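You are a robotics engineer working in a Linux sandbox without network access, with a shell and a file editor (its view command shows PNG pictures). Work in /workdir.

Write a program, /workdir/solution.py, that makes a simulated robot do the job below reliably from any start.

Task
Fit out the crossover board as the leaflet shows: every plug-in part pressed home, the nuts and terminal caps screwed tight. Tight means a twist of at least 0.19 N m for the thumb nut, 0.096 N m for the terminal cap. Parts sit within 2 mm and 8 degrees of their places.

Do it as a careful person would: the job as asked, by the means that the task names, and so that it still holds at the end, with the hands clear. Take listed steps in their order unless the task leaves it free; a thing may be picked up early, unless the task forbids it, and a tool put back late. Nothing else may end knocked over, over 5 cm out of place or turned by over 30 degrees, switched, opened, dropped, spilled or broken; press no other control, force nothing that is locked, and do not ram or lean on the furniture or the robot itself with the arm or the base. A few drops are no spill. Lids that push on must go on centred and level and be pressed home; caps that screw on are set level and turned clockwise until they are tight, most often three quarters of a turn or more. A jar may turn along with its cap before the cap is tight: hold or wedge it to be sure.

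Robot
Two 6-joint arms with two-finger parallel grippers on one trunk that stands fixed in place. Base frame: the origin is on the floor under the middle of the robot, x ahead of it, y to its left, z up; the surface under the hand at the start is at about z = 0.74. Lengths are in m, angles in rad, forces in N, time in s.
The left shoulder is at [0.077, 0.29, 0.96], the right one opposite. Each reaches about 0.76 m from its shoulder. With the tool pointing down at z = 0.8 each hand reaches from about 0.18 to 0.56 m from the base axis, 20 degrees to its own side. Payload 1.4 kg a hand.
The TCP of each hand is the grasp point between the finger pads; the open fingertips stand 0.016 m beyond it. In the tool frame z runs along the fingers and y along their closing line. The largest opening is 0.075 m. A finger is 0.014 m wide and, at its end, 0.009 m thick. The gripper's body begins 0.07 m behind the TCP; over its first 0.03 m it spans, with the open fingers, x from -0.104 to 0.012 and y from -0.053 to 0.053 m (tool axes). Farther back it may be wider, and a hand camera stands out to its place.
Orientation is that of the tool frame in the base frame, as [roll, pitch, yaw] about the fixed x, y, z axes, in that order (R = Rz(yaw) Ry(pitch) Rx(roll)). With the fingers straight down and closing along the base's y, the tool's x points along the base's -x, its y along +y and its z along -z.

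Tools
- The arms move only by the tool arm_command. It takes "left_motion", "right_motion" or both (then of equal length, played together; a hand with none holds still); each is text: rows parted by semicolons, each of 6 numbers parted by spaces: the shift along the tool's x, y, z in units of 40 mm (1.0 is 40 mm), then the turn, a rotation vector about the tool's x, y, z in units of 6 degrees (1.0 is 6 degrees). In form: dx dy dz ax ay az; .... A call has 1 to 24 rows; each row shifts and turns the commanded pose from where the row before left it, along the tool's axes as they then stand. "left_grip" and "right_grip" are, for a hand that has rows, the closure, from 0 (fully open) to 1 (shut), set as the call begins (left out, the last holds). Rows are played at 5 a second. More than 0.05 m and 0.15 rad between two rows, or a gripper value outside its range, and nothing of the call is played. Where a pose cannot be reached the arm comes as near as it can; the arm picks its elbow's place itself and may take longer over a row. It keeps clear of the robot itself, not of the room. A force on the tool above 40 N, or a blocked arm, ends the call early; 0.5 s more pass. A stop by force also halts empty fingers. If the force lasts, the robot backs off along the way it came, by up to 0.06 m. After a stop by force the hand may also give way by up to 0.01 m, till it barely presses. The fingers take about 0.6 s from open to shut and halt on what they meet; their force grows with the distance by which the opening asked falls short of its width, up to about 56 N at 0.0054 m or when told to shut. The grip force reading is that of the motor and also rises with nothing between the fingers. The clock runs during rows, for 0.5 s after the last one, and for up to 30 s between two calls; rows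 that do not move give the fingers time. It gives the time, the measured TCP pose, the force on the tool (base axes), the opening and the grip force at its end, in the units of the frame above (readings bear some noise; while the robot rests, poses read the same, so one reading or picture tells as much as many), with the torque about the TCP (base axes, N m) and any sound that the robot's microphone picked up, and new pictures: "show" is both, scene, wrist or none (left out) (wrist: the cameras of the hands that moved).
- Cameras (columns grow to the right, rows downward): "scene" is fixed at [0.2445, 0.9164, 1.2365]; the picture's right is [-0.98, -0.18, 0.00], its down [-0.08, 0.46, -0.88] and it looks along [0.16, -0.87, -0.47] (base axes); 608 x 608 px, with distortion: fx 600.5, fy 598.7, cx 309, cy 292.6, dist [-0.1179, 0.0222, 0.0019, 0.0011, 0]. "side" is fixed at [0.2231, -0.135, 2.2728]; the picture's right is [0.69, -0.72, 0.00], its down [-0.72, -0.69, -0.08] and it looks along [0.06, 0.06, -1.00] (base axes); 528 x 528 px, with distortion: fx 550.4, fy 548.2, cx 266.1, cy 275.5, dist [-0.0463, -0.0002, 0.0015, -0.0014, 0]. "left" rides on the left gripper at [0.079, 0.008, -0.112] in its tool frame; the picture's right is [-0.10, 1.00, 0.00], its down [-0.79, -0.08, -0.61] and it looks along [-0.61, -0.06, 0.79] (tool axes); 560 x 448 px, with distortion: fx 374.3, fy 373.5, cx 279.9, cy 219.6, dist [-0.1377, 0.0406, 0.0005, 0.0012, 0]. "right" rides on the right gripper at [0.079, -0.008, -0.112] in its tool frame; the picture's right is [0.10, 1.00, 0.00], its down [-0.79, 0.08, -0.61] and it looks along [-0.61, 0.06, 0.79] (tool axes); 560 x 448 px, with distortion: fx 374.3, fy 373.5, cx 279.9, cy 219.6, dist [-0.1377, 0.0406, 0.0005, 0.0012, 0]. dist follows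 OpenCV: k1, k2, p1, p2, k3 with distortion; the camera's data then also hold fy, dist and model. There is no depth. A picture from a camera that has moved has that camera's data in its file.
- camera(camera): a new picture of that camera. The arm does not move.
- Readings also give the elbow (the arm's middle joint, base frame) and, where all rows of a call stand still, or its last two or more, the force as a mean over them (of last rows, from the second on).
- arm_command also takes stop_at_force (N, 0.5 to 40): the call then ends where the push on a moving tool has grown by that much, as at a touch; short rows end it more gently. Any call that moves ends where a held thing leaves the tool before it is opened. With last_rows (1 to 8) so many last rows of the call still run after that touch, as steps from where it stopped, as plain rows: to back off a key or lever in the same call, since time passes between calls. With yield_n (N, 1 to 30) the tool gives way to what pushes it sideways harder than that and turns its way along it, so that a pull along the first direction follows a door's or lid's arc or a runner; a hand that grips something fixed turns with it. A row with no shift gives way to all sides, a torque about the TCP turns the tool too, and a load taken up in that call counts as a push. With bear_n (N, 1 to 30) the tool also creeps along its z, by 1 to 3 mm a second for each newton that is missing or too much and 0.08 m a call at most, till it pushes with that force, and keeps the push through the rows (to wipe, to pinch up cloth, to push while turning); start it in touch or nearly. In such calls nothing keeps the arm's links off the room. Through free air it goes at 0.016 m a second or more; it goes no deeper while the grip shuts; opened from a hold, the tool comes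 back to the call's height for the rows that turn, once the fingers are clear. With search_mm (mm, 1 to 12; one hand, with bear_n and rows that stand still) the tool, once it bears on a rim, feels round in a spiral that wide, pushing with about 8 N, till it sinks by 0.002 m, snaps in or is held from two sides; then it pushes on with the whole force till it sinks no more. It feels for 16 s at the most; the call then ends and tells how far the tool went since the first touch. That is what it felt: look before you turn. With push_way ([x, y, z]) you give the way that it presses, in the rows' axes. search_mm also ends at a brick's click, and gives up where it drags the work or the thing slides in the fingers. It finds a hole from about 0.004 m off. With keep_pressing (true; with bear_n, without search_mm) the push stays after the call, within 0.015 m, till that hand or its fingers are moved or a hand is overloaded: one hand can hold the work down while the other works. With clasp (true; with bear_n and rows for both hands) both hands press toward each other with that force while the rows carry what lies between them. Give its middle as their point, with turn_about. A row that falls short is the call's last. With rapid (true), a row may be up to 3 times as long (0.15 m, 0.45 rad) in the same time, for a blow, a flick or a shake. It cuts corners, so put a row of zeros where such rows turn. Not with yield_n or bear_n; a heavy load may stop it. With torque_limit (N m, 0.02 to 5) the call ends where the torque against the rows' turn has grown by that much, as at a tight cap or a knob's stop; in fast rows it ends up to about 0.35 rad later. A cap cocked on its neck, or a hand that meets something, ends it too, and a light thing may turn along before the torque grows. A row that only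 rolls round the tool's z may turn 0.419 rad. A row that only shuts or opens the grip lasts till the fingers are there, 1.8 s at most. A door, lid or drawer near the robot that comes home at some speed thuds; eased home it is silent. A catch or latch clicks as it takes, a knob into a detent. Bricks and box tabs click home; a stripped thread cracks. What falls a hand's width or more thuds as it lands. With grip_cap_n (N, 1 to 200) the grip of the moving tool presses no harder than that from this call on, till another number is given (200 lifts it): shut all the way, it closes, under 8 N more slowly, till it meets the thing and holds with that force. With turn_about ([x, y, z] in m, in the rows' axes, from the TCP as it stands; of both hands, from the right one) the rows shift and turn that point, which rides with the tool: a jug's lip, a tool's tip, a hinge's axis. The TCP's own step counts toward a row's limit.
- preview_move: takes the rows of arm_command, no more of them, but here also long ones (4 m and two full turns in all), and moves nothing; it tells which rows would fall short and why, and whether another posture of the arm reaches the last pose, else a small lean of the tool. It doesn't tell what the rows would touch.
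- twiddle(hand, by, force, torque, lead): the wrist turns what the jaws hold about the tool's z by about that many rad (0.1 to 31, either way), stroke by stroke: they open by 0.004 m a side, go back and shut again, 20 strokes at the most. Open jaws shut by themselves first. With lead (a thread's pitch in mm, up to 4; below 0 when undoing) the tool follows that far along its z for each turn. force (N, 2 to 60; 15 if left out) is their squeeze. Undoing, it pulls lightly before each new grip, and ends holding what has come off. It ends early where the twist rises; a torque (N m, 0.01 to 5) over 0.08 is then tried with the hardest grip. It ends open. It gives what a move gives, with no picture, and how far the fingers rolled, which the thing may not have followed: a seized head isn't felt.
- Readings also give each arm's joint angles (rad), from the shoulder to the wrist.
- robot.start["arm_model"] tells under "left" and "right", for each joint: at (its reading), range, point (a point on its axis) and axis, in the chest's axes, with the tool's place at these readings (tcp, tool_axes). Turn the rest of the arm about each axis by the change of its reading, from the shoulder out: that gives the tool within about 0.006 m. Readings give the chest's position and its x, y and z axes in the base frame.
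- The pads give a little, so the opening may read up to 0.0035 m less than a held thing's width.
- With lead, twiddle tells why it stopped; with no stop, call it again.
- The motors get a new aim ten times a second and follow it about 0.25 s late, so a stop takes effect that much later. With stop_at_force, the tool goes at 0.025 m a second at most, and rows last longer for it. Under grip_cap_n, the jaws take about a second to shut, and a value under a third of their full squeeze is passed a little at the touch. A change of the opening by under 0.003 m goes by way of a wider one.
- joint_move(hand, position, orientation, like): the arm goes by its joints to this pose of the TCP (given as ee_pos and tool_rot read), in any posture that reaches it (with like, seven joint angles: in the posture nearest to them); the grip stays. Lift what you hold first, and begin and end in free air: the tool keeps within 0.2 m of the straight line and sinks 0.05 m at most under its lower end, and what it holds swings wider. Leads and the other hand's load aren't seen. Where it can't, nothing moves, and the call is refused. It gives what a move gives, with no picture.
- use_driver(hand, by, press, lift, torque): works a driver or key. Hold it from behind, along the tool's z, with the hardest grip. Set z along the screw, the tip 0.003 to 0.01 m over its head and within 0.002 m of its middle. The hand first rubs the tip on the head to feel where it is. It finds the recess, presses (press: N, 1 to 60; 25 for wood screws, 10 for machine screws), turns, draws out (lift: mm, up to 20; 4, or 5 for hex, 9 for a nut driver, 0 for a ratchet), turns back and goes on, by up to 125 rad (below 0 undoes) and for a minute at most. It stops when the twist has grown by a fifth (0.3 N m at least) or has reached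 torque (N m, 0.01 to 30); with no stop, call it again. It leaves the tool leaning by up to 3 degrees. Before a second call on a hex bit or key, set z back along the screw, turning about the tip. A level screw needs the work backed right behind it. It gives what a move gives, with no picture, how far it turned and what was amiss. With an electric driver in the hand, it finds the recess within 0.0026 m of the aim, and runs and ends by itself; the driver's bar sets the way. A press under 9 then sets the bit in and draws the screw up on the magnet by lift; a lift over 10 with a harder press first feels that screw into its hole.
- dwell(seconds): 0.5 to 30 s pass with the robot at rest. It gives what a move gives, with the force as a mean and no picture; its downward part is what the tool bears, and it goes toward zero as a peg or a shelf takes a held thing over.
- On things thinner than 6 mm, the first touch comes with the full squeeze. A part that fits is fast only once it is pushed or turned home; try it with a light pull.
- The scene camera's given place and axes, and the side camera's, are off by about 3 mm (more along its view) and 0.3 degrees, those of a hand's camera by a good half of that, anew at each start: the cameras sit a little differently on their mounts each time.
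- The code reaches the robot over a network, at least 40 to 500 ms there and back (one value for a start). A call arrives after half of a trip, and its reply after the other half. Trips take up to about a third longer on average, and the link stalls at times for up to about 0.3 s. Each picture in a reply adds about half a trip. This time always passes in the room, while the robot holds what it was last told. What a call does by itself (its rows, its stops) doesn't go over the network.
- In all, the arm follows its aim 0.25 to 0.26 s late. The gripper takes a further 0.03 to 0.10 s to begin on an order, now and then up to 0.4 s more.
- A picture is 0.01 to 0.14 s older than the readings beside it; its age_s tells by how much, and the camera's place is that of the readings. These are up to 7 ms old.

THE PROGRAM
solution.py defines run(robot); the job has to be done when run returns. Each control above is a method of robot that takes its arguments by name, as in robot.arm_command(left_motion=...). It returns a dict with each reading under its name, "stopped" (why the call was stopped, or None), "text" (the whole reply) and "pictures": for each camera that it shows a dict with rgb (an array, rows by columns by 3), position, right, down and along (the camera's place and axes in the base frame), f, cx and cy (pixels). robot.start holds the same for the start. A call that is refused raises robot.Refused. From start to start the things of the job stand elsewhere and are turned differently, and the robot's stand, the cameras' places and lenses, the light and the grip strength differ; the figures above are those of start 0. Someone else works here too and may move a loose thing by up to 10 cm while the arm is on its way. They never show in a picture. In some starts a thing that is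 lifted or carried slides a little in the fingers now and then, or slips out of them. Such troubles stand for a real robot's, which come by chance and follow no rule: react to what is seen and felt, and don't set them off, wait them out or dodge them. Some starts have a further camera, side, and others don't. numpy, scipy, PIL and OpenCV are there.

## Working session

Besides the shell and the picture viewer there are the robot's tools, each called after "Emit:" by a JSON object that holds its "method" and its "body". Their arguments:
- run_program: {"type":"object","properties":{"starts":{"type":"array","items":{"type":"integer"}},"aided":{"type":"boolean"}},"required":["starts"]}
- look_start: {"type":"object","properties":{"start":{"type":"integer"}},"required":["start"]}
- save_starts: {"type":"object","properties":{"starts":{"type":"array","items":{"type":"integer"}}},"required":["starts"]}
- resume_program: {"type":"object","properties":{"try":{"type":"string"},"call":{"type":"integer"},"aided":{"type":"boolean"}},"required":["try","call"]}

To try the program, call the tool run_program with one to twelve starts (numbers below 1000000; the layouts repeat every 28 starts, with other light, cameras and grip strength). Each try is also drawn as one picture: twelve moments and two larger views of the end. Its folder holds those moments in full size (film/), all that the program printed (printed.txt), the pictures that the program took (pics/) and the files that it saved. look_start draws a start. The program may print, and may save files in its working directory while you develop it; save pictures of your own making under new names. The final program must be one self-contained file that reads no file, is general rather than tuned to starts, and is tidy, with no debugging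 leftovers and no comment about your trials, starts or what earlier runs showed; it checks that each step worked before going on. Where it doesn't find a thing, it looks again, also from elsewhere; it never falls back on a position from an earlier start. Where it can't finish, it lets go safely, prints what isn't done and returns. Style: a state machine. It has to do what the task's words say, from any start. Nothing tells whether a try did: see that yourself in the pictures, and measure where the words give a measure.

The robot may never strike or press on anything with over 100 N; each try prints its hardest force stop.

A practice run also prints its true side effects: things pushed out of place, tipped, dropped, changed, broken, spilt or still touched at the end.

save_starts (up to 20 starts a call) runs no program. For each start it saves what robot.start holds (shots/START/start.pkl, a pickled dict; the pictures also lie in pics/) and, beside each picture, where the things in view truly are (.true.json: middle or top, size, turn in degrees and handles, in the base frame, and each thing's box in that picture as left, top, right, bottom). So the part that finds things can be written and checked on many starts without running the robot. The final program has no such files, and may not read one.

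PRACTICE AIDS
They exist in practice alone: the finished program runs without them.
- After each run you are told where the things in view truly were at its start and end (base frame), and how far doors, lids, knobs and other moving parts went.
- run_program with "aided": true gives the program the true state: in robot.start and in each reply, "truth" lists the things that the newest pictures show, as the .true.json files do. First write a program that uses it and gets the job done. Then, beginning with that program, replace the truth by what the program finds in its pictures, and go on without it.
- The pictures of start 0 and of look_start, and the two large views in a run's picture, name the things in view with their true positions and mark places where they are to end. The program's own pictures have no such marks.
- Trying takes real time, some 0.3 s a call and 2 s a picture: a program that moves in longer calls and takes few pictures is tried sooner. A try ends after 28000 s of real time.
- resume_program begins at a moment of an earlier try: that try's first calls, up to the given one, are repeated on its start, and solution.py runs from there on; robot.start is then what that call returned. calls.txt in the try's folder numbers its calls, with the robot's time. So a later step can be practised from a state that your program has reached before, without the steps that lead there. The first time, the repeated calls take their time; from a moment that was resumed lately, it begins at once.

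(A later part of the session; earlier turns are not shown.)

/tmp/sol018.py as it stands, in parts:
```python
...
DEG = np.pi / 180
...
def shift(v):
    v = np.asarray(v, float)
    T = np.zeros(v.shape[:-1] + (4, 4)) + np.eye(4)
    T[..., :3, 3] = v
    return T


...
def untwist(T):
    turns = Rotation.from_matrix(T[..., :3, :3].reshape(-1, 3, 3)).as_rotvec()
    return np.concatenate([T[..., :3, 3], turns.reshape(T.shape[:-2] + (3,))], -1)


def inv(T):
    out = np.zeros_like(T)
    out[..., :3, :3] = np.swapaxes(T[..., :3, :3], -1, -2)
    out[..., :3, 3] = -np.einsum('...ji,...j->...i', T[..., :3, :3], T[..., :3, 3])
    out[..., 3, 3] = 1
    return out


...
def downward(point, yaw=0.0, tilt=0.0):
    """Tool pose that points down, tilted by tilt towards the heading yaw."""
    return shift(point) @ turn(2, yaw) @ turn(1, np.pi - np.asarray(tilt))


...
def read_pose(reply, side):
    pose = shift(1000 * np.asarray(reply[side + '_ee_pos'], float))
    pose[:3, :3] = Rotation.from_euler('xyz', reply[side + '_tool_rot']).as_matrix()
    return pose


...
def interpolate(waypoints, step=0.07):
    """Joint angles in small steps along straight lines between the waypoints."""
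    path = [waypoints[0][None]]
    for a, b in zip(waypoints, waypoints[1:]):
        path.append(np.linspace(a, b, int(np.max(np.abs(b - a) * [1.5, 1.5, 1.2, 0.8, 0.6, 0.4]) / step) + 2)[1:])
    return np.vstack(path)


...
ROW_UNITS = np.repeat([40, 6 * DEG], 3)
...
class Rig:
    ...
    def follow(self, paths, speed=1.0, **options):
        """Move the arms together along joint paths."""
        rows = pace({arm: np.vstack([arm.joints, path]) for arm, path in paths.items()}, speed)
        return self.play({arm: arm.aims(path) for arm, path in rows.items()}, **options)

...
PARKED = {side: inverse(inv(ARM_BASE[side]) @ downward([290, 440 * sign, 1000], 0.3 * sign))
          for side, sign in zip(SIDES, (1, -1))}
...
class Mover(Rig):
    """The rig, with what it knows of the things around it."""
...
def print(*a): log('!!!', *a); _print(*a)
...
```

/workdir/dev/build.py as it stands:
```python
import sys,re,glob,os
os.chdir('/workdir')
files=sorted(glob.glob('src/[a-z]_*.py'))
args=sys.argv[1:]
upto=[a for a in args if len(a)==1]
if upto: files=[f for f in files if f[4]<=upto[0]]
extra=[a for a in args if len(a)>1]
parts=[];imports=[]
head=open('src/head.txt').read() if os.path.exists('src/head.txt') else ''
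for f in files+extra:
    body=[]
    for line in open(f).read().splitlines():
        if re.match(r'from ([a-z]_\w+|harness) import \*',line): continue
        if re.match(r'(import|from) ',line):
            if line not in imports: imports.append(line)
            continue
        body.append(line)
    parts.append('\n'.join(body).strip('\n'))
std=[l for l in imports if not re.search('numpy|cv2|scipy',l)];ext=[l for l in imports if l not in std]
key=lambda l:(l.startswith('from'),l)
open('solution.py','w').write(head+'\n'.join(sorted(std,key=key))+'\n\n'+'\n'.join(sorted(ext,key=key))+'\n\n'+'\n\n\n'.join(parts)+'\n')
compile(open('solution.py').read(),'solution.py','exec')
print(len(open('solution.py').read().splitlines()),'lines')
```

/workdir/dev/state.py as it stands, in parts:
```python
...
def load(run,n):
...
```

```bash
cd /workdir; ls shots/14 shots/14/pics; python -c "
import json;d=json.load(open('shots/14/pics/'+[f for f in __import__('os').listdir('shots/14/pics') if 'scene.true' in f][0]));print(type(d));print(json.dumps(d)[:1500])"; cat dev/base0.py dev/base1.py | head -60; cat src/d_calib.py; ls /tmp/*.pkl
```

```text
shots/14:
pics
start.pkl

shots/14/pics:
000_left.json
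000_left.png
000_left.true.json
000_right.json
000_right.png
000_right.true.json
000_scene.json
000_scene.png
000_scene.true.json
000_side.json
000_side.png
000_side.true.json
<class 'dict'>
{"time_s": 0.0, "things": [{"name": "large coil", "centre": [0.336, -0.48, 0.753], "size": [0.056, 0.056, 0.026], "yaw": -47.0, "tilt": 0, "foot_top_z": [0.74, 0.766], "box": [334, 197, 357, 213]}, {"name": "medium coil", "centre": [0.424, -0.32, 0.751], "size": [0.044, 0.044, 0.022], "yaw": -133.0, "tilt": 0, "foot_top_z": [0.74, 0.762], "box": [285, 217, 305, 232]}, {"name": "small coil", "centre": [0.32, -0.183, 0.749], "size": [0.034, 0.034, 0.018], "yaw": 164.0, "tilt": 0, "foot_top_z": [0.74, 0.758], "box": [319, 244, 334, 257]}, {"name": "film capacitor", "centre": [0.44, 0.318, 0.748], "size": [0.031, 0.016, 0.033], "yaw": -160.0, "tilt": 90, "foot_top_z": [0.74, 0.756], "box": [175, 354, 196, 371]}, {"name": "box capacitor", "centre": [0.219, -0.02, 0.746], "size": [0.026, 0.013, 0.028], "yaw": 52.0, "tilt": 90, "foot_top_z": [0.74, 0.753], "box": [351, 280, 369, 293]}, {"name": "film capacitor", "centre": [0.252, 0.41, 0.748], "size": [0.031, 0.016, 0.033], "yaw": 73.0, "tilt": 90, "foot_top_z": [0.74, 0.756], "box": [271, 397, 301, 422]}, {"name": "can capacitor", "centre": [0.525, 0.297, 0.751], "size": [0.022, 0.022, 0.04], "yaw": 124.0, "tilt": 90, "foot_top_z": [0.736, 0.766], "box": [129, 338, 155, 354]}, {"name": "cement resistor", "centre": [0.442, 0.425, 0.746], "size": [0.026, 0.012, 0.034], "yaw": -11.0, "tilt": 90, "foot_top_z": [0.74, 0.752], "box": [145, 387, 171, 406]}, {"name": "power resistor", "centre": [0.23, 0.36, 0.746], "size": [0.02, 0.012, 0.
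import numpy as np, time, pickle
from scipy.spatial.transform import Rotation as Rot
def pose(r,h):
    return np.array(r[h+'_ee_pos']), Rot.from_euler('xyz',r[h+'_tool_rot']).as_matrix()
DOWN=np.diag([-1.,1,-1])
def orient(yaw=0,tilt=0):
    return Rot.from_euler('z',yaw,degrees=True).as_matrix()@Rot.from_euler('y',-tilt,degrees=True).as_matrix()@DOWN
def rows(p0,R0,p1,R1,step=0.03,ang=0.12,hold=0):
    rv=Rot.from_matrix(R0.T@R1).as_rotvec()
    n=int(max(1,np.ceil(np.linalg.norm(p1-p0)/step),np.ceil(np.linalg.norm(rv)/ang)))
    out=[];R=R0
    for i in range(n):
        d=R.T@(p1-p0)/n
        out.append(np.r_[d/0.04,np.degrees(rv/n)/6]); R=R@Rot.from_rotvec(rv/n).as_matrix()
    out+= [np.zeros(6)]*hold
    return out
def txt(rs): return ';'.join(' '.join(f'{v:.5f}' for v in r) for r in rs)
class H:
    def __init__(s,robot,h):
        s.robot=robot;s.h=h;s.p,s.R=pose(robot.start,h);s.r=robot.start
    def go(s,p,R,step=0.03,ang=0.12,hold=0,grip=None,**kw):
        p=np.array(p,float);rs=rows(s.p,s.R,p,R,step,ang,hold)
        while rs:
            a={s.h+'_motion':txt(rs[:24])};rs=rs[24:]
            if grip is not None:a[s.h+'_grip']=grip
            t=time.time();s.r=s.robot.arm_command(**a,**kw)
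        s.p,s.R=p,R
        q,Q=pose(s.r,s.h)
        print(s.h,'cmd',np.round(p,4),'err mm',np.round((q-p)*1e3,1),'deg',np.round(np.degrees(Rot.from_matrix(Q@R.T).as_rotvec()),2),'F',s.r[s.h+'_wrist_force'],'w',s.r[s.h+'_grip_width'],'q',s.r[s.h+'_joint angles'],s.r['stopped'],'t',s.r['clock'],'real %.1f'%(time.time()-t))
        return s.r
import numpy as np, time, pickle
from scipy.spatial.transform import Rotation as Rot
np.set_printoptions(precision=4,suppress=True,linewidth=200)
def rx(a): c,s=np.cos(a),np.sin(a);return np.array([[1,0,0],[0,c,-s],[0,s,c]])
def ry(a): c,s=np.cos(a),np.sin(a);return np.array([[c,0,s],[0,1,0],[-s,0,c]])
def rz(a): c,s=np.cos(a),np.sin(a);return np.array([[c,-s,0],[s,c,0],[0,0,1]])
DOWN=np.diag([-1.,1,-1])
def orient(yaw=0,tilt=0,side=0):
    return rz(np.radians(yaw))@rx(np.radians(side))@ry(-np.radians(tilt))@DOWN
OFF=np.array([0.044,0,0.1663]);L1,L2,L3,BEND=0.264,0.2522,0.074,0.2402
LO=np.array([-2.5,-1.53,0.36,-1.52,-1.5,-2.04]);HI=np.array([2.5,2.05,3.03,1.52,1.5,2.04])
def base(h): return np.array([0.06,0.3 if h=='left' else -0.3,0.96])
def fk(h,q):
    a=q[1];b=q[1]+q[2]-BEND;c=q[1]+q[2]+q[3]
    r=0.02+L1*np.sin(a)+L2*np.sin(b)+L3*np.sin(c);z=L1*np.cos(a)+L2*np.cos(b)+L3*np.cos(c)
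    R=rz(q[0])@ry(c)@rx(q[4])@rz(q[5])
    return base(h)+np.array([r*np.cos(q[0]),r*np.sin(q[0]),z])+R@OFF,R
def ik(h,p,R):
    w=p-R@OFF-base(h);psi=np.arctan2(w[1],w[0]);M=rz(-psi)@R
    c=np.arctan2(M[0,2],M[2,2])%(2*np.pi);a5=-np.arcsin(M[1,2]);a6=np.arctan2(M[1,0],M[1,1])
    r=np.hypot(w[0],w[1])-0.02-L3*np.sin(c);z=w[2]-L3*np.cos(c)
    k=(r*r+z*z-L1*L1-L2*L2)/(2*L1*L2)
    if abs(k)>1: return None
    e=np.arccos(k);a=np.arctan2(r,z)-np.arctan2(L2*np.sin(e),L1+L2*np.cos(e))
    return np.array([psi,a,e+BEND,c-a-e-BEND,a5,a6])
def ok(h,p,R,m=0.03):
    q=ik(h,np.array(p,float),R);return q is not None and np.all(q>LO+m) and np.all(q<HI-m)
def joints(r,h):
    q=np.array(r[h+'_joint angles'])[[0,1,3,4,5,6]];s=1 if h=='right' else -1
    return np.array([s*q[0],q[1],q[2],q[3],s*(q[4]-np.pi/2),s*q[5]])
from c_view import *


# -------------------------------------------------------------- calibration

SIDES = ('left', 'right')
ARM_BASE = {'left': shift([60, 300, 960]), 'right': shift([60, -300, 960])}
MOUNT = {side: frame([-0.0975 * sign, 0.9952, 0], [-0.6094, -0.0597 * sign, 0.7906], [79, 8 * sign, -112])
         for side, sign in zip(SIDES, (1, -1))}
PIVOT = shift([0, 0, 150])
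SEAT_SPREAD = np.array([1.2, 1.2, 2.0, 0.2 * DEG, 0.2 * DEG, 0.2 * DEG])


def read_pose(reply, side):
    pose = shift(1000 * np.asarray(reply[side + '_ee_pos'], float))
    pose[:3, :3] = Rotation.from_euler('xyz', reply[side + '_tool_rot']).as_matrix()
    return pose


class Calibration:
    """What the joints' readings mean in the board frame, fitted to the hand cameras' views of the board.

    The unknowns are the board's place and turn, and for each arm the error of its base, the joints' zeros,
    their sag under the arm's weight, their backlash, and the seat of its camera."""

    ARM_USUAL = DEG * np.concatenate([np.zeros(12), [0, 0.1, 0.2, 0.7, 0.5, 0], [-0.1] + [-0.04] * 5, np.zeros(6)])
    ARM_SPREAD = np.concatenate([[2.0] * 3, [0.3 * DEG] * 3, DEG * np.array([1.2, 1.2, 1.2, 3, 3, 3]),
                                 DEG * np.array([0.01, 0.1, 0.1, 0.3, 0.3, 0.01]), [0.04 * DEG] * 6, SEAT_SPREAD])
    USUAL = np.concatenate([[425, 20, 756, 0], ARM_USUAL, ARM_USUAL])
    SPREAD = np.concatenate([[70, 70, 4, 4 * DEG], ARM_SPREAD, ARM_SPREAD])
    MISFIT = np.diag(np.array([0.3] * 3 + [0.08 * DEG] * 3) ** 2)

    def __init__(self):
        self.sightings = {side: [] for side in SIDES}
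        self.seats = {}
        self.state = np.zeros(len(self.USUAL))
        self.covariance = np.eye(len(self.USUAL))
        self.arms = self.unpack(self.state)

    def unpack(self, state):
        values = self.USUAL + state * self.SPREAD
        to_board = inv(shift(values[..., :3]) @ turn(2, values[..., 3]))
        arms = {'base': to_board}
        for side, v in zip(SIDES, (values[..., 4:34], values[..., 34:])):
            arms[side] = dict(origin=to_board @ ARM_BASE[side] @ twist(v[..., :6]), zero=v[..., 6:12], sag=v[..., 12:18],
                              lash=v[..., 18:24], mount=MOUNT[side] @ twist(v[..., 24:]))
        return arms

    def true_joints(self, side, joints, sense=0.0, arms=None):
        arm = (arms or self.arms)[side]
        return joints + arm['zero'] + arm['sag'] * weight_torques(joints) + arm['lash'] * sense

    def tool(self, side, joints, sense=0.0, arms=None):
        return (arms or self.arms)[side]['origin'] @ forward(self.true_joints(side, joints, sense, arms))

    def camera(self, side, joints, sense=0.0, arms=None):
        return self.tool(side, joints, sense, arms) @ (arms or self.arms)[side]['mount']

    def joints(self, side, pose):
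        """Readings at which the tool truly has this pose."""
        arm = self.arms[side]
        true = inverse(inv(arm['origin']) @ pose) - arm['zero']
        return true - arm['sag'] * weight_torques(true - arm['sag'] * weight_torques(true))

    def variants(self):
        """The present fit, and one copy of it for a small step in each unknown."""
        steps = np.vstack([np.zeros(len(self.state)), 1e-3 * np.eye(len(self.state))])
        return self.unpack((self.state + steps)[:, None])

    def doubt(self, side, joints):
        """How far (mm) a point ahead of the camera may lie from where it is expected."""
        poses = self.camera(side, joints, 0.0, self.variants())[:, 0] @ shift([0, 0, 220])
        J = (poses[1:, :3, 3] - poses[0, :3, 3]).T / 1e-3
        return np.sqrt(np.linalg.eigvalsh(J @ self.covariance @ J.T)[-1] + 0.25)

    def add(self, side, joints, sense, pose, information):
        covariance = np.linalg.inv(information + 1e-3 * np.eye(6)) + self.MISFIT
        self.sightings[side].append((joints, sense, inv(pose @ PIVOT), np.linalg.cholesky(np.linalg.inv(covariance)).T))

    def misfits(self, side, arms):
        joints, sense, seen, whiten = (np.array(column) for column in zip(*self.sightings[side]))
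        return np.einsum('nij,...nj->...ni', whiten, untwist(seen @ self.camera(side, joints, sense, arms) @ PIVOT))

    def fit(self, rounds=2):
        for _ in range(rounds):
            arms = self.variants()
            matrix, vector = np.eye(len(self.state)), self.state.copy()
            errors = [self.misfits(side, arms) for side in SIDES if self.sightings[side]]
            errors += [untwist(inv(seat) @ arms[side]['mount']) @ whiten.T for side, (seat, whiten) in self.seats.items()]
            for error in errors:
                size = np.mean(error[0] ** 2, -1, keepdims=True)
                error = error / np.sqrt(1 + size / max(4, 4 * np.median(size)))
                J = (error[1:] - error[0]).reshape(len(self.state), -1) / 1e-3
                matrix += J @ J.T
                vector += J @ error[0].ravel()
            self.covariance = np.linalg.inv(matrix)
            self.state = self.state - self.covariance @ vector
        self.arms = self.unpack(self.state)
/tmp/state_018_310.pkl
/tmp/state_018_342.pkl
/tmp/state_018_344.pkl
/tmp/state_018_45.pkl
/tmp/stock_015_start0.pkl
/tmp/stock_015_start13.pkl
/tmp/stock_016_start1.pkl
/tmp/stock_016_start10.pkl
/tmp/stock_016_start17.pkl
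/tmp/stock_016_start20.pkl
/tmp/stock_016_start24.pkl
/tmp/stock_016_start27.pkl
/tmp/stock_016_start4.pkl
/tmp/stock_016_start51.pkl
/tmp/t37.pkl
```

```bash
cd /workdir; cat src/c_view.py | sed -n 1,280p
```

```text
from b_model import *
from functools import lru_cache


# ----------------------------------------------------------------- pictures

class View:
    """A picture, with its camera's pose in the board frame, a mask of what the gripper leaves free,
    and the things that may stand in the way."""

    def __init__(self, picture, pose):
        self.rgb = np.ascontiguousarray(picture['rgb'])
        self.pose = pose
        self.focal = np.array([picture['f'], picture.get('fy', picture['f'])])
        self.centre = np.array([picture['cx'], picture['cy']])
        self.dist = np.array(picture.get('dist', np.zeros(5)), float)
        self.free = np.ones(self.rgb.shape[:2], np.uint8)
        self.hands = []

    @property
    @lru_cache(5)
    def light(self):
        return np.log(self.rgb.astype(np.float32) + 25)

    @property
    def eye(self):
        return self.pose[:3, 3]

    def pixels(self, local):
        """Pixels of points in the camera's frame; points behind or far beside it land outside the picture."""
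        depth = np.maximum(local[..., 2], 1e-3)
        x, y = local[..., 0] / depth, local[..., 1] / depth
        r2 = x * x + y * y
        k1, k2, p1, p2 = self.dist[:4]
        gain = 1 + np.minimum(r2, 1.5) * (k1 + k2 * np.minimum(r2, 1.5))
        uv = np.stack([x * gain + 2 * p1 * x * y + p2 * (r2 + 2 * x * x),
                       y * gain + 2 * p2 * x * y + p1 * (r2 + 2 * y * y)], -1)
        return np.where(r2[..., None] < 4, uv * self.focal + self.centre, -999.0)

    def project(self, points):
        return self.pixels((points - self.eye) @ self.pose[:3, :3])

    def rays(self, uv):
        uv = np.asarray(uv, float)
        K = np.array([[self.focal[0], 0, self.centre[0]], [0, self.focal[1], self.centre[1]], [0, 0, 1]])
        flat = cv2.undistortPoints(uv.reshape(-1, 1, 2), K, self.dist).reshape(uv.shape)
        return unit(np.concatenate([flat, np.ones(uv.shape[:-1] + (1,))], -1)) @ self.pose[:3, :3].T

    def on_level(self, uv, z):
        rays = self.rays(uv)
        return self.eye + rays * ((z - self.eye[2]) / np.minimum(rays[..., 2:], -1e-3))

    def sees(self, uv):
        return sample(self.free, uv, cv2.INTER_NEAREST) > 0

    def in_sight(self, points, solids=()):
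        """Whether the points lie in the picture, hidden neither by a hand nor by one of the solids."""
        uv = self.project(points)
        seen = np.all((uv > 4) & (uv < np.array(self.rgb.shape[1::-1]) - 5), -1)
        for thing in self.hands + list(solids):
            seen[seen] = ~thing.hides(self.eye, points[seen], 0.3)
        return seen

    def cover(self, balls):
        """Mask out what the balls (rows of x, y, z and radius) may hide."""
        local = (balls[:, :3] - self.eye) @ self.pose[:3, :3]
        for (u, v), depth, radius in zip(self.pixels(local), local[:, 2], balls[:, 3] + 10):
            if u > -900 and depth > radius:
                cv2.circle(self.free, (int(u), int(v)), int(self.focal[0] * radius / depth), 0, -1)

    def scale(self, point):
        """Pixels per mm at a point."""
        return self.focal[0] / norm(point - self.eye)


def sample(image, uv, how=cv2.INTER_LINEAR):
    flat = uv.reshape(-1, 2).astype(np.float32)
    rows = np.zeros((len(flat) // 512 + 1) * 512 * 2, np.float32).reshape(-1, 2)
    rows[:len(flat)] = flat
    out = cv2.remap(image, rows.reshape(-1, 512, 2), None, how)
    return out.reshape((-1,) + image.shape[2:])[:len(flat)].reshape(uv.shape[:-1] + image.shape[2:])


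def camera_pose(picture):
    return frame(picture['right'], picture['along'], 1000 * np.asarray(picture['position']))


def stroke(a, b, count=6):
    return np.linspace(a, b, count)


def arcs(centre, radius, pieces, count=6):
    angles = 2 * np.pi * (np.arange(pieces)[:, None] + np.linspace(0.08, 0.92, count)) / pieces
    return list(np.asarray(centre) + radius * np.stack([np.cos(angles), np.sin(angles), 0 * angles], -1))


def normals(uv):
    """Unit normals to strokes of pixels."""
    along = unit(np.gradient(uv, axis=-2))
    return np.stack([along[..., 1], -along[..., 0]], -1)


def profiles(image, uv, across, weights, offsets):
    """The picture across each stroke, averaged along the stroke."""
    values = sample(image, uv[:, :, None] + across[:, :, None] * offsets[:, None])
    weights = (weights / (weights.sum(1, keepdims=True) + 1e-9)).astype(np.float32)
    return np.einsum('nk,nk...->n...', weights, values)


def peaks(response, offsets, preference):
    """Offset and height of the best peak of each row."""
    inner = response[:, 1:-1]
    is_peak = (inner >= response[:, :-2]) & (inner > response[:, 2:])
    best = np.argmax(np.where(is_peak, inner * preference[1:-1], -1), 1)
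    rows = np.arange(len(response))
    left, top, right = (response[rows, best + k] for k in range(3))
    fraction = np.clip(0.5 * (left - right) / np.minimum(left - 2 * top + right, -1e-9), -0.5, 0.5)
    return offsets[best + 1] + fraction * (offsets[1] - offsets[0]), top * is_peak[rows, best]


# --------------------------------------------------------- finding the board

def board_marks():
    """Strokes along the board's white print, and along the brass rings of its sockets."""
    lines, rings = [], []
    for place in PLACES:
        x, y, (half_x, half_y, _) = place.x, place.y, place.kind.half + 1.8
        if place.kind.pitch:
            for side in (-1, 1):
                lines.append(stroke([x - half_x + 1.5, y + side * half_y, 0], [x + half_x - 1.5, y + side * half_y, 0]))
                for end in (-1, 1):
                    lines.append(stroke([x + side * half_x, y + end, 0], [x + side * half_x, y + end * (half_y - 1.5), 0]))
                rings += arcs([x, y + side * place.kind.pitch / 2, SOCKET_TOP], 2.6, 4)
        elif place.z == 0:
            lines += arcs([x, y, 0], half_x - 0.6, 12)
    return np.array(lines), np.array(rings)


PRINT_LINES, BRASS_RINGS = board_marks()


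def match_marks(view, solids, radius):
    """Offsets of the board's marks from where the view's pose puts them."""
    offsets = np.arange(-radius - 2.5, radius + 2.6, 0.5)
    found = []
    for marks, channel, least in ((PRINT_LINES, 2, 0.07), (BRASS_RINGS, 0, 0.1)):
        uv = view.project(marks)
        across = normals(uv)
        seen = view.sees(uv + radius * across) & view.sees(uv - radius * across)
        if marks is BRASS_RINGS:
            seen &= (radius < 3) & (norm(uv[:, 0] - uv[:, -1]) > 5)[:, None]
        keep = seen.sum(1) >= 4
        marks, uv, across, seen = marks[keep], uv[keep], across[keep], seen[keep]
        for solid in solids:
            seen &= ~solid.hides(view.eye, marks + [0, 0, 0.6], 0.5)
        keep = seen.sum(1) >= 4
        marks, uv, across, seen = marks[keep], uv[keep], across[keep], seen[keep]
        if not len(marks):
            continue
        p = profiles(view.light[..., channel], uv, across, seen, offsets)
        ridge = p[:, 4:-4] - 0.5 * (p[:, :-8] + p[:, 8:])
        ridge *= (p[:, 4:-4] > p[:, :-8]) & (p[:, 4:-4] > p[:, 8:])
        offset, height = peaks(ridge, offsets[4:-4], 1 / (1 + (offsets[4:-4] / radius) ** 2))
        middle = np.round((seen * np.arange(6)).sum(1) / seen.sum(1)).astype(int)
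        rows = np.arange(len(marks))
        target = (uv[rows, middle] * across[rows, middle]).sum(-1) + offset
        found.append((marks[rows, middle], across[rows, middle], target, height > least))
    if not found:
        return None
    return [np.concatenate(column) for column in zip(*found)]


def track_board(view, solids, spread):
    """Refine the view's pose on the board's marks, from within spread mm.

    Returns the pose and its information matrix (for a twist in the camera's frame), or None."""
    first = view.pose
    pivot = shift([0, 0, 150])
    prior = np.diag(1 / np.array([spread] * 3 + [spread / 200] * 3) ** 2)
    steps = np.vstack([np.zeros(6), np.diag([0.1] * 3 + [0.001] * 3)])
    state, result = np.zeros(6), None
    radii = [r for r in (12, 8, 5) if r <= 2.5 * spread + 2] + [3, 2]
    for radius in radii:
        matches = match_marks(view, solids, radius)
        if matches is None or matches[3].sum() < 10:
            result = None
            break
        points, across, target = (column[matches[3]] for column in matches[:3])
        for width in np.geomspace(radius / 2, max(radius / 8, 0.4), 4):
            poses = first @ pivot @ twist(state + steps) @ inv(pivot)
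            error = (view.pixels(apply(inv(poses), points)) * across).sum(-1) - target
            J = (error[1:] - error[0]).T / steps[1:].diagonal()
            weight = 1 / (1 + (error[0] / width) ** 2) ** 2 / 0.4 ** 2
            information = J.T @ (J * weight[:, None])
            state = state - np.linalg.solve(information + prior, J.T @ (weight * error[0]) + prior @ state)
        view.pose = first @ pivot @ twist(state) @ inv(pivot)
        good = np.sum(np.abs(error[0]) < 0.7)
        result = (view.pose, information, good, len(matches[3])) if good >= max(10, 0.45 * len(matches[3])) else None
    view.pose = first
    return result


def board_sketch(step):
    """A top view of the board and its rails: how brown they are, and their dark and white details."""
    x, y = np.meshgrid(np.arange(-125, 125, step), np.arange(-180, 280, step), indexing='ij')
    grid = np.stack([x, y, np.full(x.shape, -5.0)], -1)
    brown = np.any([solid.distance(grid) < 0 for solid in BOARD + RAILS], 0).astype(np.float32)
    detail = -np.any([solid.distance(grid + [0, 0, 9]) < 0.5 for solid in FITTINGS], 0).astype(np.float32)
    cells = np.round((PRINT_LINES.reshape(-1, 3)[:, :2] - grid[0, 0, :2]) / step).astype(int)
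    detail[cells[:, 0], cells[:, 1]] += 0.4
    return np.dstack([brown, detail]), grid[0, 0, :2]


def search_board(view, area, tilts=(0.0,), yaws=np.arange(-12, 13, 3) * DEG):
    """Guesses, best first, at the camera's true pose, with the board's middle within area of where it is expected."""
    step = 3.0
    sketch, corner = board_sketch(step)
    x, y = np.meshgrid(np.arange(corner[0] - area, 125 + area, step), np.arange(corner[1] - area, 280 + area, step),
                       indexing='ij')
    grid = np.stack([x, y, 0 * x], -1)
    sketch = cv2.GaussianBlur(sketch, (0, 0), 1.0)
    light = np.log(view.rgb.astype(np.float32) + 15)
    pivot = tuple(-corner[::-1] / step)
    guesses = []
    for tilt in tilts:
        pose = view.pose @ turn(0, tilt)
        uv = view.pixels(apply(inv(pose), grid))
        seen = view.sees(uv).astype(np.float32)
        top = sample(light, uv)
        brown = np.clip(top[..., 0] - top[..., 2] - 0.1, 0, 0.4) / 0.4
        brown = cv2.GaussianBlur((brown - 0.4) * seen, (0, 0), 1.0)
        grey = top.mean(-1)
        surround = cv2.GaussianBlur(grey * seen, (0, 0), 4) / (cv2.GaussianBlur(seen, (0, 0), 4) + 1e-3)
        detail = cv2.GaussianBlur(np.clip(grey - surround, -0.5, 0.5) * seen, (0, 0), 0.7)
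        for yaw in yaws:
            turned = cv2.warpAffine(sketch, cv2.getRotationMatrix2D(pivot, yaw / DEG, 1), sketch.shape[1::-1])
            score = cv2.matchTemplate(np.dstack([brown, detail]), (turned - np.float32([0.5, 0])) * np.float32([1, 25]),
                                      cv2.TM_CCORR)
            i, j = np.unravel_index(np.argmax(score), score.shape)
            board = shift([i * step - area, j * step - area, 0]) @ turn(2, yaw)
            guesses.append((score[i, j], inv(board) @ pose))
    return [pose for _, pose in sorted(guesses, key=lambda guess: -guess[0])]


# ------------------------------------------------------- finding the leaflet
# Leaflet frame: origin in the middle of its lower edge, y along that edge, z up the sheet, x into it.

LEAFLET_SLANT = 29.5 * DEG
LEAFLET_PANELS = [(140, 225, 55, 30, 2), (3, 212, 43, 23, 1), (-135, 212, 43, 23, 1),
                  (139, 127, 46, 25, 1), (0, 127, 46, 25, 1), (-160, 128, 45, 26, 1),
                  (153, 42, 52, 28, 1), (-2, 45, 56, 31, 2), (-142, 43, 54, 34, 2)]


def leaflet_probes():
    """Pairs of points on a picture of the leaflet and on the white paper beside it, with their weights."""
    pairs, weights = [], []
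    for y, z, half_y, half_z, weight in LEAFLET_PANELS:
        for a, b in ((1, 0), (-1, 0), (0.5, 1), (-0.5, -1), (0.5, -1)):
            edge, out = np.array([0, y + a * half_y, z + b * half_z]), np.array([0, int(a), b])
            if abs(edge[1]) < 195:
                pairs.append([edge - 14 * out, edge + 9 * out])
                weights.append(weight)
    return np.array(pairs), np.array(weights)


def search_leaflet(views, low, high):
    """The pose of the leaflet, which stands on the table between the corners low and high."""
    pairs, weights = leaflet_probes()
    blurred = [cv2.GaussianBlur(view.light[..., 2], (0, 0), 4 * view.scale(np.array([250, 0, 100]))) for view in views]
    low, high = np.array([*low, -28 * DEG]), np.array([*high, 28 * DEG])
    for step in np.outer([12, 4], [1, 1, 0.33 * DEG]):
        places = np.stack(np.meshgrid(*map(np.arange, low, high, step)), -1).reshape(-1, 3)
        poses = shift(places * [1, 1, 0] + TABLE * EZ) @ turn(2, places[:, 2]) @ turn(1, LEAFLET_SLANT)
        points, scores = apply(poses, pairs.reshape(-1, 3)).astype(np.float32), 0
        for view, image in zip(views, blurred):
            uv = view.project(points).reshape(len(poses), -1, 2, 2)
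            values = sample(image, uv)
            scores += (np.clip(values[..., 1] - values[..., 0], -0.3, 0.25) - 0.04) * view.sees(uv).all(-1) @ weights
        low, high = (places[np.argmax(scores)] + sign * 1.4 * step for sign in (-1, 1))
    return poses[np.argmax(scores)]
```

```bash
cd /workdir; cat > dev/t51.py <<'E'
import json,glob,numpy as np
for s in range(40):
    T={}
    for f in glob.glob(f'shots/{s}/pics/*.true.json'):
        d=json.load(open(f))
        for t in d['things']: T[(t['name'],tuple(t['centre']))]=t
    keys=[k for k in d if k not in('things','time_s')]
    P=sorted([t for t in T.values() if abs(t['centre'][1])<0.25 and t['centre'][0]<0.34],key=lambda t:t['centre'][0])
    print(s,keys,len(T),'minx %.3f'%min(t['centre'][0] for t in T.values()),[(t['name'][:5],t['centre'][0],t['centre'][1]) for t in P[:3]])
E
python dev/t51.py
```

```text
0 [] 16 minx 0.274 [('small', 0.274, 0.015), ('can c', 0.298, 0.167)]
1 [] 16 minx 0.349 []
2 [] 16 minx 0.360 []
3 [] 16 minx 0.273 [('load ', 0.273, 0.049), ('box c', 0.278, -0.05)]
4 [] 16 minx 0.316 [('power', 0.316, 0.094), ('load ', 0.327, -0.167), ('thumb', 0.327, -0.08)]
5 [] 16 minx 0.325 [('load ', 0.325, -0.034), ('power', 0.338, 0.203)]
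6 [] 16 minx 0.265 [('mediu', 0.265, -0.172), ('cemen', 0.288, 0.122), ('box c', 0.295, 0.18)]
7 [] 16 minx 0.375 []
8 [] 16 minx 0.328 [('film ', 0.328, 0.134), ('link ', 0.329, -0.026)]
9 [] 16 minx 0.215 [('load ', 0.215, 0.037), ('cemen', 0.243, 0.241), ('thumb', 0.313, -0.104)]
10 [] 16 minx 0.253 [('small', 0.288, -0.145), ('thumb', 0.323, -0.074)]
11 [] 16 minx 0.266 [('load ', 0.266, 0.0), ('power', 0.292, 0.179)]
12 [] 16 minx 0.259 [('load ', 0.271, 0.072), ('box c', 0.278, -0.044)]
13 [] 16 minx 0.274 [('small', 0.275, -0.052), ('film ', 0.277, 0.225), ('link ', 0.286, 0.002)]
14 [] 16 minx 0.219 [('box c', 0.219, -0.02), ('thumb', 0.233, -0.094), ('small', 0.32, -0.183)]
15 [] 16 minx 0.278 [('box c', 0.278, 0.22), ('link ', 0.281, 0.069), ('tweet', 0.282, 0.134)]
16 [] 16 minx 0.324 []
17 [] 16 minx 0.347 []
18 [] 16 minx 0.374 []
19 [] 16 minx 0.281 [('mediu', 0.298, -0.167)]
20 [] 16 minx 0.324 [('link ', 0.324, 0.05)]
21 [] 16 minx 0.264 [('film ', 0.264, 0.177), ('thumb', 0.264, -0.16)]
22 [] 16 minx 0.298 []
23 [] 16 minx 0.215 [('box c', 0.215, 0.045), ('small', 0.222, 0.164), ('cemen', 0.249, 0.241)]
24 [] 16 minx 0.273 [('thumb', 0.273, -0.138), ('cemen', 0.293, 0.222), ('thumb', 0.309, -0.237)]
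25 [] 16 minx 0.268 [('film ', 0.268, 0.174), ('thumb', 0.275, 0.001), ('box c', 0.278, 0.104)]
26 [] 16 minx 0.232 [('power', 0.242, 0.172)]
27 [] 16 minx 0.331 [('cemen', 0.339, 0.243)]
28 [] 16 minx 0.274 [('small', 0.274, 0.015), ('can c', 0.298, 0.167)]
29 [] 16 minx 0.349 []
30 [] 16 minx 0.360 []
31 [] 16 minx 0.273 [('load ', 0.273, 0.049), ('box c', 0.278, -0.05)]
32 [] 16 minx 0.316 [('power', 0.316, 0.094), ('load ', 0.327, -0.167), ('thumb', 0.327, -0.08)]
33 [] 16 minx 0.325 [('load ', 0.325, -0.034), ('power', 0.338, 0.203)]
34 [] 16 minx 0.265 [('mediu', 0.265, -0.172), ('cemen', 0.288, 0.122), ('box c', 0.295, 0.18)]
35 [] 16 minx 0.375 []
36 [] 16 minx 0.328 [('film ', 0.328, 0.134), ('link ', 0.329, -0.026)]
37 [] 16 minx 0.215 [('load ', 0.215, 0.037), ('cemen', 0.243, 0.241), ('thumb', 0.313, -0.104)]
38 [] 16 minx 0.253 [('small', 0.288, -0.145), ('thumb', 0.323, -0.074)]
39 [] 16 minx 0.266 [('load ', 0.266, 0.0), ('power', 0.292, 0.179)]
```

```bash
cd /workdir; cat > /tmp/pv.py <<'E'
def run(robot):
    cur=read_pose(robot.start,'right')
    def pv(T):
        way=[downward([330,-150,960]), shift([60,0,60])@T, T]
        rows=[];a=cur
        for b in way:
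            rows.append(untwist(inv(a)@b)/ROW_UNITS);a=b
        r=robot.preview_move(right_motion=';'.join(' '.join(f'{v:.5f}' for v in row) for row in rows))
        return r['text']
    for yaw,tilt in ((0,0),(0,-5),(0,-10),(0,-20),(40,0),(40,-10),(90,0)):
        for x in (280,260,245,233,219,205,190):
            T=downward([x,-60,758],yaw*DEG,tilt*DEG)
            print(yaw,tilt,x,T[:3,0].round(2),T[:3,2].round(2),pv(T).replace('\n',' ')[:330])
E
python dev/build.py h /tmp/pv.py
```

```text
1340 lines
```

Emit:
{"method": "run_program", "body": {"starts": [14], "aided": true}}

```text
start 14: the program ran to its end; ended at 4 s after 49 calls; force stops 0; side effects: none; picture: runs/021_start14/film.png
truly, at the start (base frame, m): large coil middle [0.336, -0.48, 0.753], turned -47.0 degrees; medium coil middle [0.424, -0.32, 0.751], turned -133.0 degrees; small coil middle [0.32, -0.183, 0.749], turned 164.0 degrees; film capacitor middle [0.44, 0.318, 0.748], turned -160.0 degrees; box capacitor middle [0.219, -0.02, 0.746], turned 52.0 degrees; film capacitor middle [0.252, 0.41, 0.748], turned 73.0 degrees; can capacitor middle [0.525, 0.297, 0.751], turned 124.0 degrees; cement resistor middle [0.442, 0.425, 0.746], turned -11.0 degrees; power resistor middle [0.23, 0.36, 0.746], turned -175.0 degrees; cement resistor middle [0.271, 0.495, 0.746], turned -153.0 degrees; tweeter fuse middle [0.459, 0.207, 0.745], turned -119.0 degrees; link plug middle [0.512, 0.044, 0.746], turned -171.0 degrees; load plug middle [0.25, 0.272, 0.749], turned -44.0 degrees; thumb nut middle [0.396, -0.241, 0.746], turned -5.0 degrees; thumb nut middle [0.287, -0.312, 0.746], turned 84.0 degrees; thumb nut middle [0.233, -0.094, 0.746], turned -32.0 degrees
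truly, at the end (base frame, m): large coil middle [0.336, -0.48, 0.753], turned -47.0 degrees; medium coil middle [0.424, -0.32, 0.751], turned -133.0 degrees; small coil middle [0.32, -0.183, 0.749], turned 164.0 degrees; film capacitor middle [0.44, 0.318, 0.748], turned -160.0 degrees; box capacitor middle [0.219, -0.02, 0.746], turned 52.0 degrees; film capacitor middle [0.252, 0.41, 0.748], turned 73.0 degrees; can capacitor middle [0.525, 0.297, 0.751], turned 124.0 degrees; cement resistor middle [0.442, 0.425, 0.746], turned -11.0 degrees; power resistor middle [0.23, 0.36, 0.746], turned -175.0 degrees; cement resistor middle [0.271, 0.495, 0.746], turned -153.0 degrees; tweeter fuse middle [0.459, 0.207, 0.745], turned -119.0 degrees; link plug middle [0.512, 0.044, 0.746], turned -171.0 degrees; load plug middle [0.25, 0.272, 0.749], turned -44.0 degrees; thumb nut middle [0.396, -0.241, 0.746], turned -5.0 degrees; thumb nut middle [0.287, -0.312, 0.746], turned 84.0 degrees; thumb nut middle [0.233, -0.094, 0.746], turned -32.0 degrees
0.11 -0.98] every row is in reach
40 -10 245 [-0.75 -0.63  0.17] [-0.13 -0.11 -0.98] every row is in reach
40 -10 233 [-0.75 -0.63  0.17] [-0.13 -0.11 -0.98] right hand would fall short: row 2 (row 2: the arm would meet the other arm; short by 0.013 m and 0.052 rad; another posture of the arm reaches the last pose)
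40 -10 219 [-0.75 -0.63  0.17] [-0.13 -0.11 -0.98] right hand would fall short: row 2, 3 (row 2: the arm would meet the other arm; short by 0.018 m and 0.07 rad; another posture of the arm reaches the last pose)
40 -10 205 [-0.75 -0.63  0.17] [-0.13 -0.11 -0.98] right hand would fall short: row 2, 3 (row 2: the arm would meet the other arm; short by 0.021 m and 0.087 rad; another posture of the arm reaches the last pose)
40 -10 190 [-0.75 -0.63  0.17] [-0.13 -0.11 -0.98] right hand would fall short: row 2, 3 (row 2: the arm would meet the other arm; short by 0.023 m and 0.087 rad; no clear posture reaches the last pose from here; it does with the tool turned by [0.035, 0.524, -0.07] rad about the base axes)
90 0 280 [-0. -1. -0.] [ 0.  0. -1.] right hand would fall short: row 2, 3 (row 2: the arm would meet the other arm; short by 0.02 m and 0.175 rad; another posture of the arm reaches the last pose)
90 0 260 [-0. -1. -0.] [ 0.  0. -1.] right hand would fall short: row 2, 3 (row 2: the arm would meet the other arm; short by 0.022 m and 0.192 rad; another posture of the arm reaches the last pose)
90 0 245 [-0. -1. -0.] [ 0.  0. -1.] right hand would fall short: row 2, 3 (row 2: the arm would meet the other arm; short by 0.024 m and 0.209 rad; another posture of the arm reaches the last pose)
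90 0 233 [-0. -1. -0.] [ 0.  0. -1.] right hand would fall short: row 2, 3 (row 2: the arm would meet the other arm; short by 0.026 m and 0.227 rad; another posture of the arm reaches the last pose)
90 0 219 [-0. -1. -0.] [ 0.  0. -1.] right hand would fall short: row 2, 3 (row 2: the arm would meet the other arm; short by 0.027 m and 0.244 rad; no clear posture reaches the last pose from here; it does with the tool turned by [0.0, 0.262, 0.0] rad about the base axes)
90 0 205 [-0. -1. -0.] [ 0.  0. -1.] right hand would fall short: row 2, 3 (row 2: the arm would meet the other arm; short by 0.03 m and 0.244 rad; no clear posture reaches the last pose from here)
90 0 190 [-0. -1. -0.] [ 0.  0. -1.] right hand would fall short: row 2, 3 (row 2: the arm would meet the other arm; short by 0.033 m and 0.279 rad; no clear posture reaches the last pose from here)
```

```bash
cd /workdir; cat > /tmp/pv.py <<'E'
def run(robot):
    m=Mover(robot);m.follow({m.arms[0]:interpolate([m.arms[0].joints,PARKED['left']])})
    cur=read_pose(robot.start,'right')
    def pv(T):
        way=[downward([330,-150,960]), shift([60,0,60])@T, T]
        rows=[];a=cur
        for b in way:
            rows.append(untwist(inv(a)@b)/ROW_UNITS);a=b
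        r=robot.preview_move(right_motion=';'.join(' '.join(f'{v:.5f}' for v in row) for row in rows))
        return r['text']
    for yaw,tilt in ((0,0),(0,-5),(0,-10),(0,-20),(40,0),(40,-10),(-40,-10),(90,0),(-90,0),(-90,-10),(180,30),(-180,35),(140,30),(-140,30)):
        lo,hi=170,290;why=''
        while hi-lo>2:
            x=(lo+hi)/2;T=downward([x,-60,758],yaw*DEG,tilt*DEG);t=pv(T)
            if 'every row' in t: hi=x
            else: lo=x;why=t[t.find('('):][:70]
        print(yaw,tilt,round(hi),T[:3,0].round(2),T[:3,2].round(2),why)
E
python dev/build.py i /tmp/pv.py
```

```text
1527 lines
```

Emit:
{"method": "run_program", "body": {"starts": [14], "aided": true}}

```text
start 14: the program ran to its end; ended at 10 s after 85 calls; force stops 0; side effects: none; picture: runs/022_start14/film.png
truly, at the start (base frame, m): large coil middle [0.336, -0.48, 0.753], turned -47.0 degrees; medium coil middle [0.424, -0.32, 0.751], turned -133.0 degrees; small coil middle [0.32, -0.183, 0.749], turned 164.0 degrees; film capacitor middle [0.44, 0.318, 0.748], turned -160.0 degrees; box capacitor middle [0.219, -0.02, 0.746], turned 52.0 degrees; film capacitor middle [0.252, 0.41, 0.748], turned 73.0 degrees; can capacitor middle [0.525, 0.297, 0.751], turned 124.0 degrees; cement resistor middle [0.442, 0.425, 0.746], turned -11.0 degrees; power resistor middle [0.23, 0.36, 0.746], turned -175.0 degrees; cement resistor middle [0.271, 0.495, 0.746], turned -153.0 degrees; tweeter fuse middle [0.459, 0.207, 0.745], turned -119.0 degrees; link plug middle [0.512, 0.044, 0.746], turned -171.0 degrees; load plug middle [0.25, 0.272, 0.749], turned -44.0 degrees; thumb nut middle [0.396, -0.241, 0.746], turned -5.0 degrees; thumb nut middle [0.287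, -0.312, 0.746], turned 84.0 degrees; thumb nut middle [0.233, -0.094, 0.746], turned -32.0 degrees
truly, at the end (base frame, m): large coil middle [0.336, -0.48, 0.753], turned -47.0 degrees; medium coil middle [0.424, -0.32, 0.751], turned -133.0 degrees; small coil middle [0.32, -0.183, 0.749], turned 164.0 degrees; film capacitor middle [0.44, 0.318, 0.748], turned -160.0 degrees; box capacitor middle [0.219, -0.02, 0.746], turned 52.0 degrees; film capacitor middle [0.252, 0.41, 0.748], turned 73.0 degrees; can capacitor middle [0.525, 0.297, 0.751], turned 124.0 degrees; cement resistor middle [0.442, 0.425, 0.746], turned -11.0 degrees; power resistor middle [0.23, 0.36, 0.746], turned -175.0 degrees; cement resistor middle [0.271, 0.495, 0.746], turned -153.0 degrees; tweeter fuse middle [0.459, 0.207, 0.745], turned -119.0 degrees; link plug middle [0.512, 0.044, 0.746], turned -171.0 degrees; load plug middle [0.25, 0.272, 0.749], turned -44.0 degrees; thumb nut middle [0.396, -0.241, 0.746], turned -5.0 degrees; thumb nut middle [0.287, -0.312, 0.746], turned 84.0 degrees; thumb nut middle [0.233, -0.094, 0.746], turned -32.0 degrees
0 0 176 [-1.  0. -0.] [ 0.  0. -1.] (row 3: the arm would meet the robot's body; short by 0.004 m and 0.0 
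0 -5 172 [-1.    0.    0.09] [-0.09  0.   -1.  ] 
0 -10 172 [-0.98  0.    0.17] [-0.17  0.   -0.98] 
0 -20 172 [-0.94  0.    0.34] [-0.34  0.   -0.94] 
40 0 209 [-0.77 -0.64 -0.  ] [ 0.  0. -1.] (row 3: the arm would meet the robot's body; short by 0.005 m and 0.0 
40 -10 204 [-0.75 -0.63  0.17] [-0.13 -0.11 -0.98] (row 3: the arm would meet the robot's body; short by 0.004 m and 0.0 
-40 -10 204 [-0.75  0.63  0.17] [-0.13  0.11 -0.98] (row 3: the arm would meet the robot's body; short by 0.004 m and 0.0 
90 0 228 [-0. -1. -0.] [ 0.  0. -1.] (row 3: the arm would meet the robot's body; short by 0.004 m and 0.0 
-90 0 290 [-0.  1. -0.] [ 0. -0. -1.] (row 2: joint 6 at its end (1 is at the shoulder); short by 0.01 m and
-90 -10 290 [-0.    0.98  0.17] [-0.    0.17 -0.98] (row 2: joint 6 at its end (1 is at the shoulder); short by 0.004 m an
180 30 290 [ 0.87 -0.   -0.5 ] [-0.5   0.   -0.87] (row 2: joint 6 at its end (1 is at the shoulder); short by 0.028 m an
-180 35 290 [ 0.82  0.   -0.57] [-0.57 -0.   -0.82] (row 2: joint 4, 6 at its end (1 is at the shoulder); short by 0.087 m
140 30 249 [ 0.66 -0.56 -0.5 ] [-0.38  0.32 -0.87] (row 3: the arm would meet the robot's body; short by 0.005 m and 0.0 
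-140 30 290 [ 0.66  0.56 -0.5 ] [-0.38 -0.32 -0.87] (row 2: joint 6 at its end (1 is at the shoulder); short by 0.069 m an
```

```bash
cd /workdir; cat > /tmp/pv.py <<'E'
def run(robot):
    m=Mover(robot);m.follow({m.arms[0]:interpolate([m.arms[0].joints,PARKED['left']])})
    cur=read_pose(robot.start,'right')
    def pv(T,d):
        way=[downward([330,-150,960]), shift(d)@T, T]
        rows=[];a=cur
        for b in way:
            rows.append(untwist(inv(a)@b)/ROW_UNITS);a=b
        r=robot.preview_move(right_motion=';'.join(' '.join(f'{v:.5f}' for v in row) for row in rows))
        return r['text']
    for yaw,tilt,z in ((0,0,700),(0,0,720),(0,0,735),(0,0,745),(0,0,752),(0,-5,745),(0,-5,752),(90,0,720),(90,0,790),(90,0,830)):
        lo,hi=170,300;why=''
        while hi-lo>2:
            x=(lo+hi)/2;T=downward([x,-60,z],yaw*DEG,tilt*DEG);t=pv(T,[310-x,0,0])
            if 'every row' in t: hi=x
            else: lo=x;why=t[t.find('('):][:50]
        print(yaw,tilt,z,round(hi),why)
    for x,tilt in ((215,0),(215,-5),(215,-10),(235,0),(255,0)):
        lo,hi=690,800;why=''
        while hi-lo>1:
            z=(lo+hi)/2;T=downward([x,-60,z],0,tilt*DEG);t=pv(T,[0,0,830-z])
            if 'every row' in t: hi=z
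            else: lo=z;why=t[t.find('('):][:50]
        print('down',x,tilt,round(hi),why)
E
python dev/build.py i /tmp/pv.py
```

```text
1534 lines
```

Emit:
{"method": "run_program", "body": {"starts": [14], "aided": true}}

```text
start 14: the program ran to its end; ended at 11 s after 106 calls; force stops 0; side effects: none; picture: runs/023_start14/film.png
truly, at the start (base frame, m): large coil middle [0.336, -0.48, 0.753], turned -47.0 degrees; medium coil middle [0.424, -0.32, 0.751], turned -133.0 degrees; small coil middle [0.32, -0.183, 0.749], turned 164.0 degrees; film capacitor middle [0.44, 0.318, 0.748], turned -160.0 degrees; box capacitor middle [0.219, -0.02, 0.746], turned 52.0 degrees; film capacitor middle [0.252, 0.41, 0.748], turned 73.0 degrees; can capacitor middle [0.525, 0.297, 0.751], turned 124.0 degrees; cement resistor middle [0.442, 0.425, 0.746], turned -11.0 degrees; power resistor middle [0.23, 0.36, 0.746], turned -175.0 degrees; cement resistor middle [0.271, 0.495, 0.746], turned -153.0 degrees; tweeter fuse middle [0.459, 0.207, 0.745], turned -119.0 degrees; link plug middle [0.512, 0.044, 0.746], turned -171.0 degrees; load plug middle [0.25, 0.272, 0.749], turned -44.0 degrees; thumb nut middle [0.396, -0.241, 0.746], turned -5.0 degrees; thumb nut middle [0.287, -0.312, 0.746], turned 84.0 degrees; thumb nut middle [0.233, -0.094, 0.746], turned -32.0 degrees
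truly, at the end (base frame, m): large coil middle [0.336, -0.48, 0.753], turned -47.0 degrees; medium coil middle [0.424, -0.32, 0.751], turned -133.0 degrees; small coil middle [0.32, -0.183, 0.749], turned 164.0 degrees; film capacitor middle [0.44, 0.318, 0.748], turned -160.0 degrees; box capacitor middle [0.219, -0.02, 0.746], turned 52.0 degrees; film capacitor middle [0.252, 0.41, 0.748], turned 73.0 degrees; can capacitor middle [0.525, 0.297, 0.751], turned 124.0 degrees; cement resistor middle [0.442, 0.425, 0.746], turned -11.0 degrees; power resistor middle [0.23, 0.36, 0.746], turned -175.0 degrees; cement resistor middle [0.271, 0.495, 0.746], turned -153.0 degrees; tweeter fuse middle [0.459, 0.207, 0.745], turned -119.0 degrees; link plug middle [0.512, 0.044, 0.746], turned -171.0 degrees; load plug middle [0.25, 0.272, 0.749], turned -44.0 degrees; thumb nut middle [0.396, -0.241, 0.746], turned -5.0 degrees; thumb nut middle [0.287, -0.312, 0.746], turned 84.0 degrees; thumb nut middle [0.233, -0.094, 0.746], turned -32.0 degrees
0 0 700 264 (row 3: the arm would meet the robot's body; short
0 0 720 264 (row 3: the arm would meet the robot's body; short
0 0 735 263 (row 3: the arm would meet the robot's body; short
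0 0 745 257 (row 3: the arm would meet the robot's body; short
0 0 752 251 (row 3: the arm would meet the robot's body; short
0 -5 745 241 (row 3: the arm would meet the robot's body; short
0 -5 752 171 
90 0 720 218 (row 3: the arm would meet the robot's body; short
90 0 790 227 (row 3: the arm would meet the robot's body; short
90 0 830 219 (row 3: the arm would meet the robot's body; short
down 215 0 753 (row 3: the arm would meet the robot's body; short
down 215 -5 745 (row 3: the arm would meet the robot's body; short
down 215 -10 739 (row 3: the arm would meet the robot's body; short
down 235 0 753 (row 3: the arm would meet the robot's body; short
down 255 0 748 (row 3: the arm would meet the robot's body; short
```

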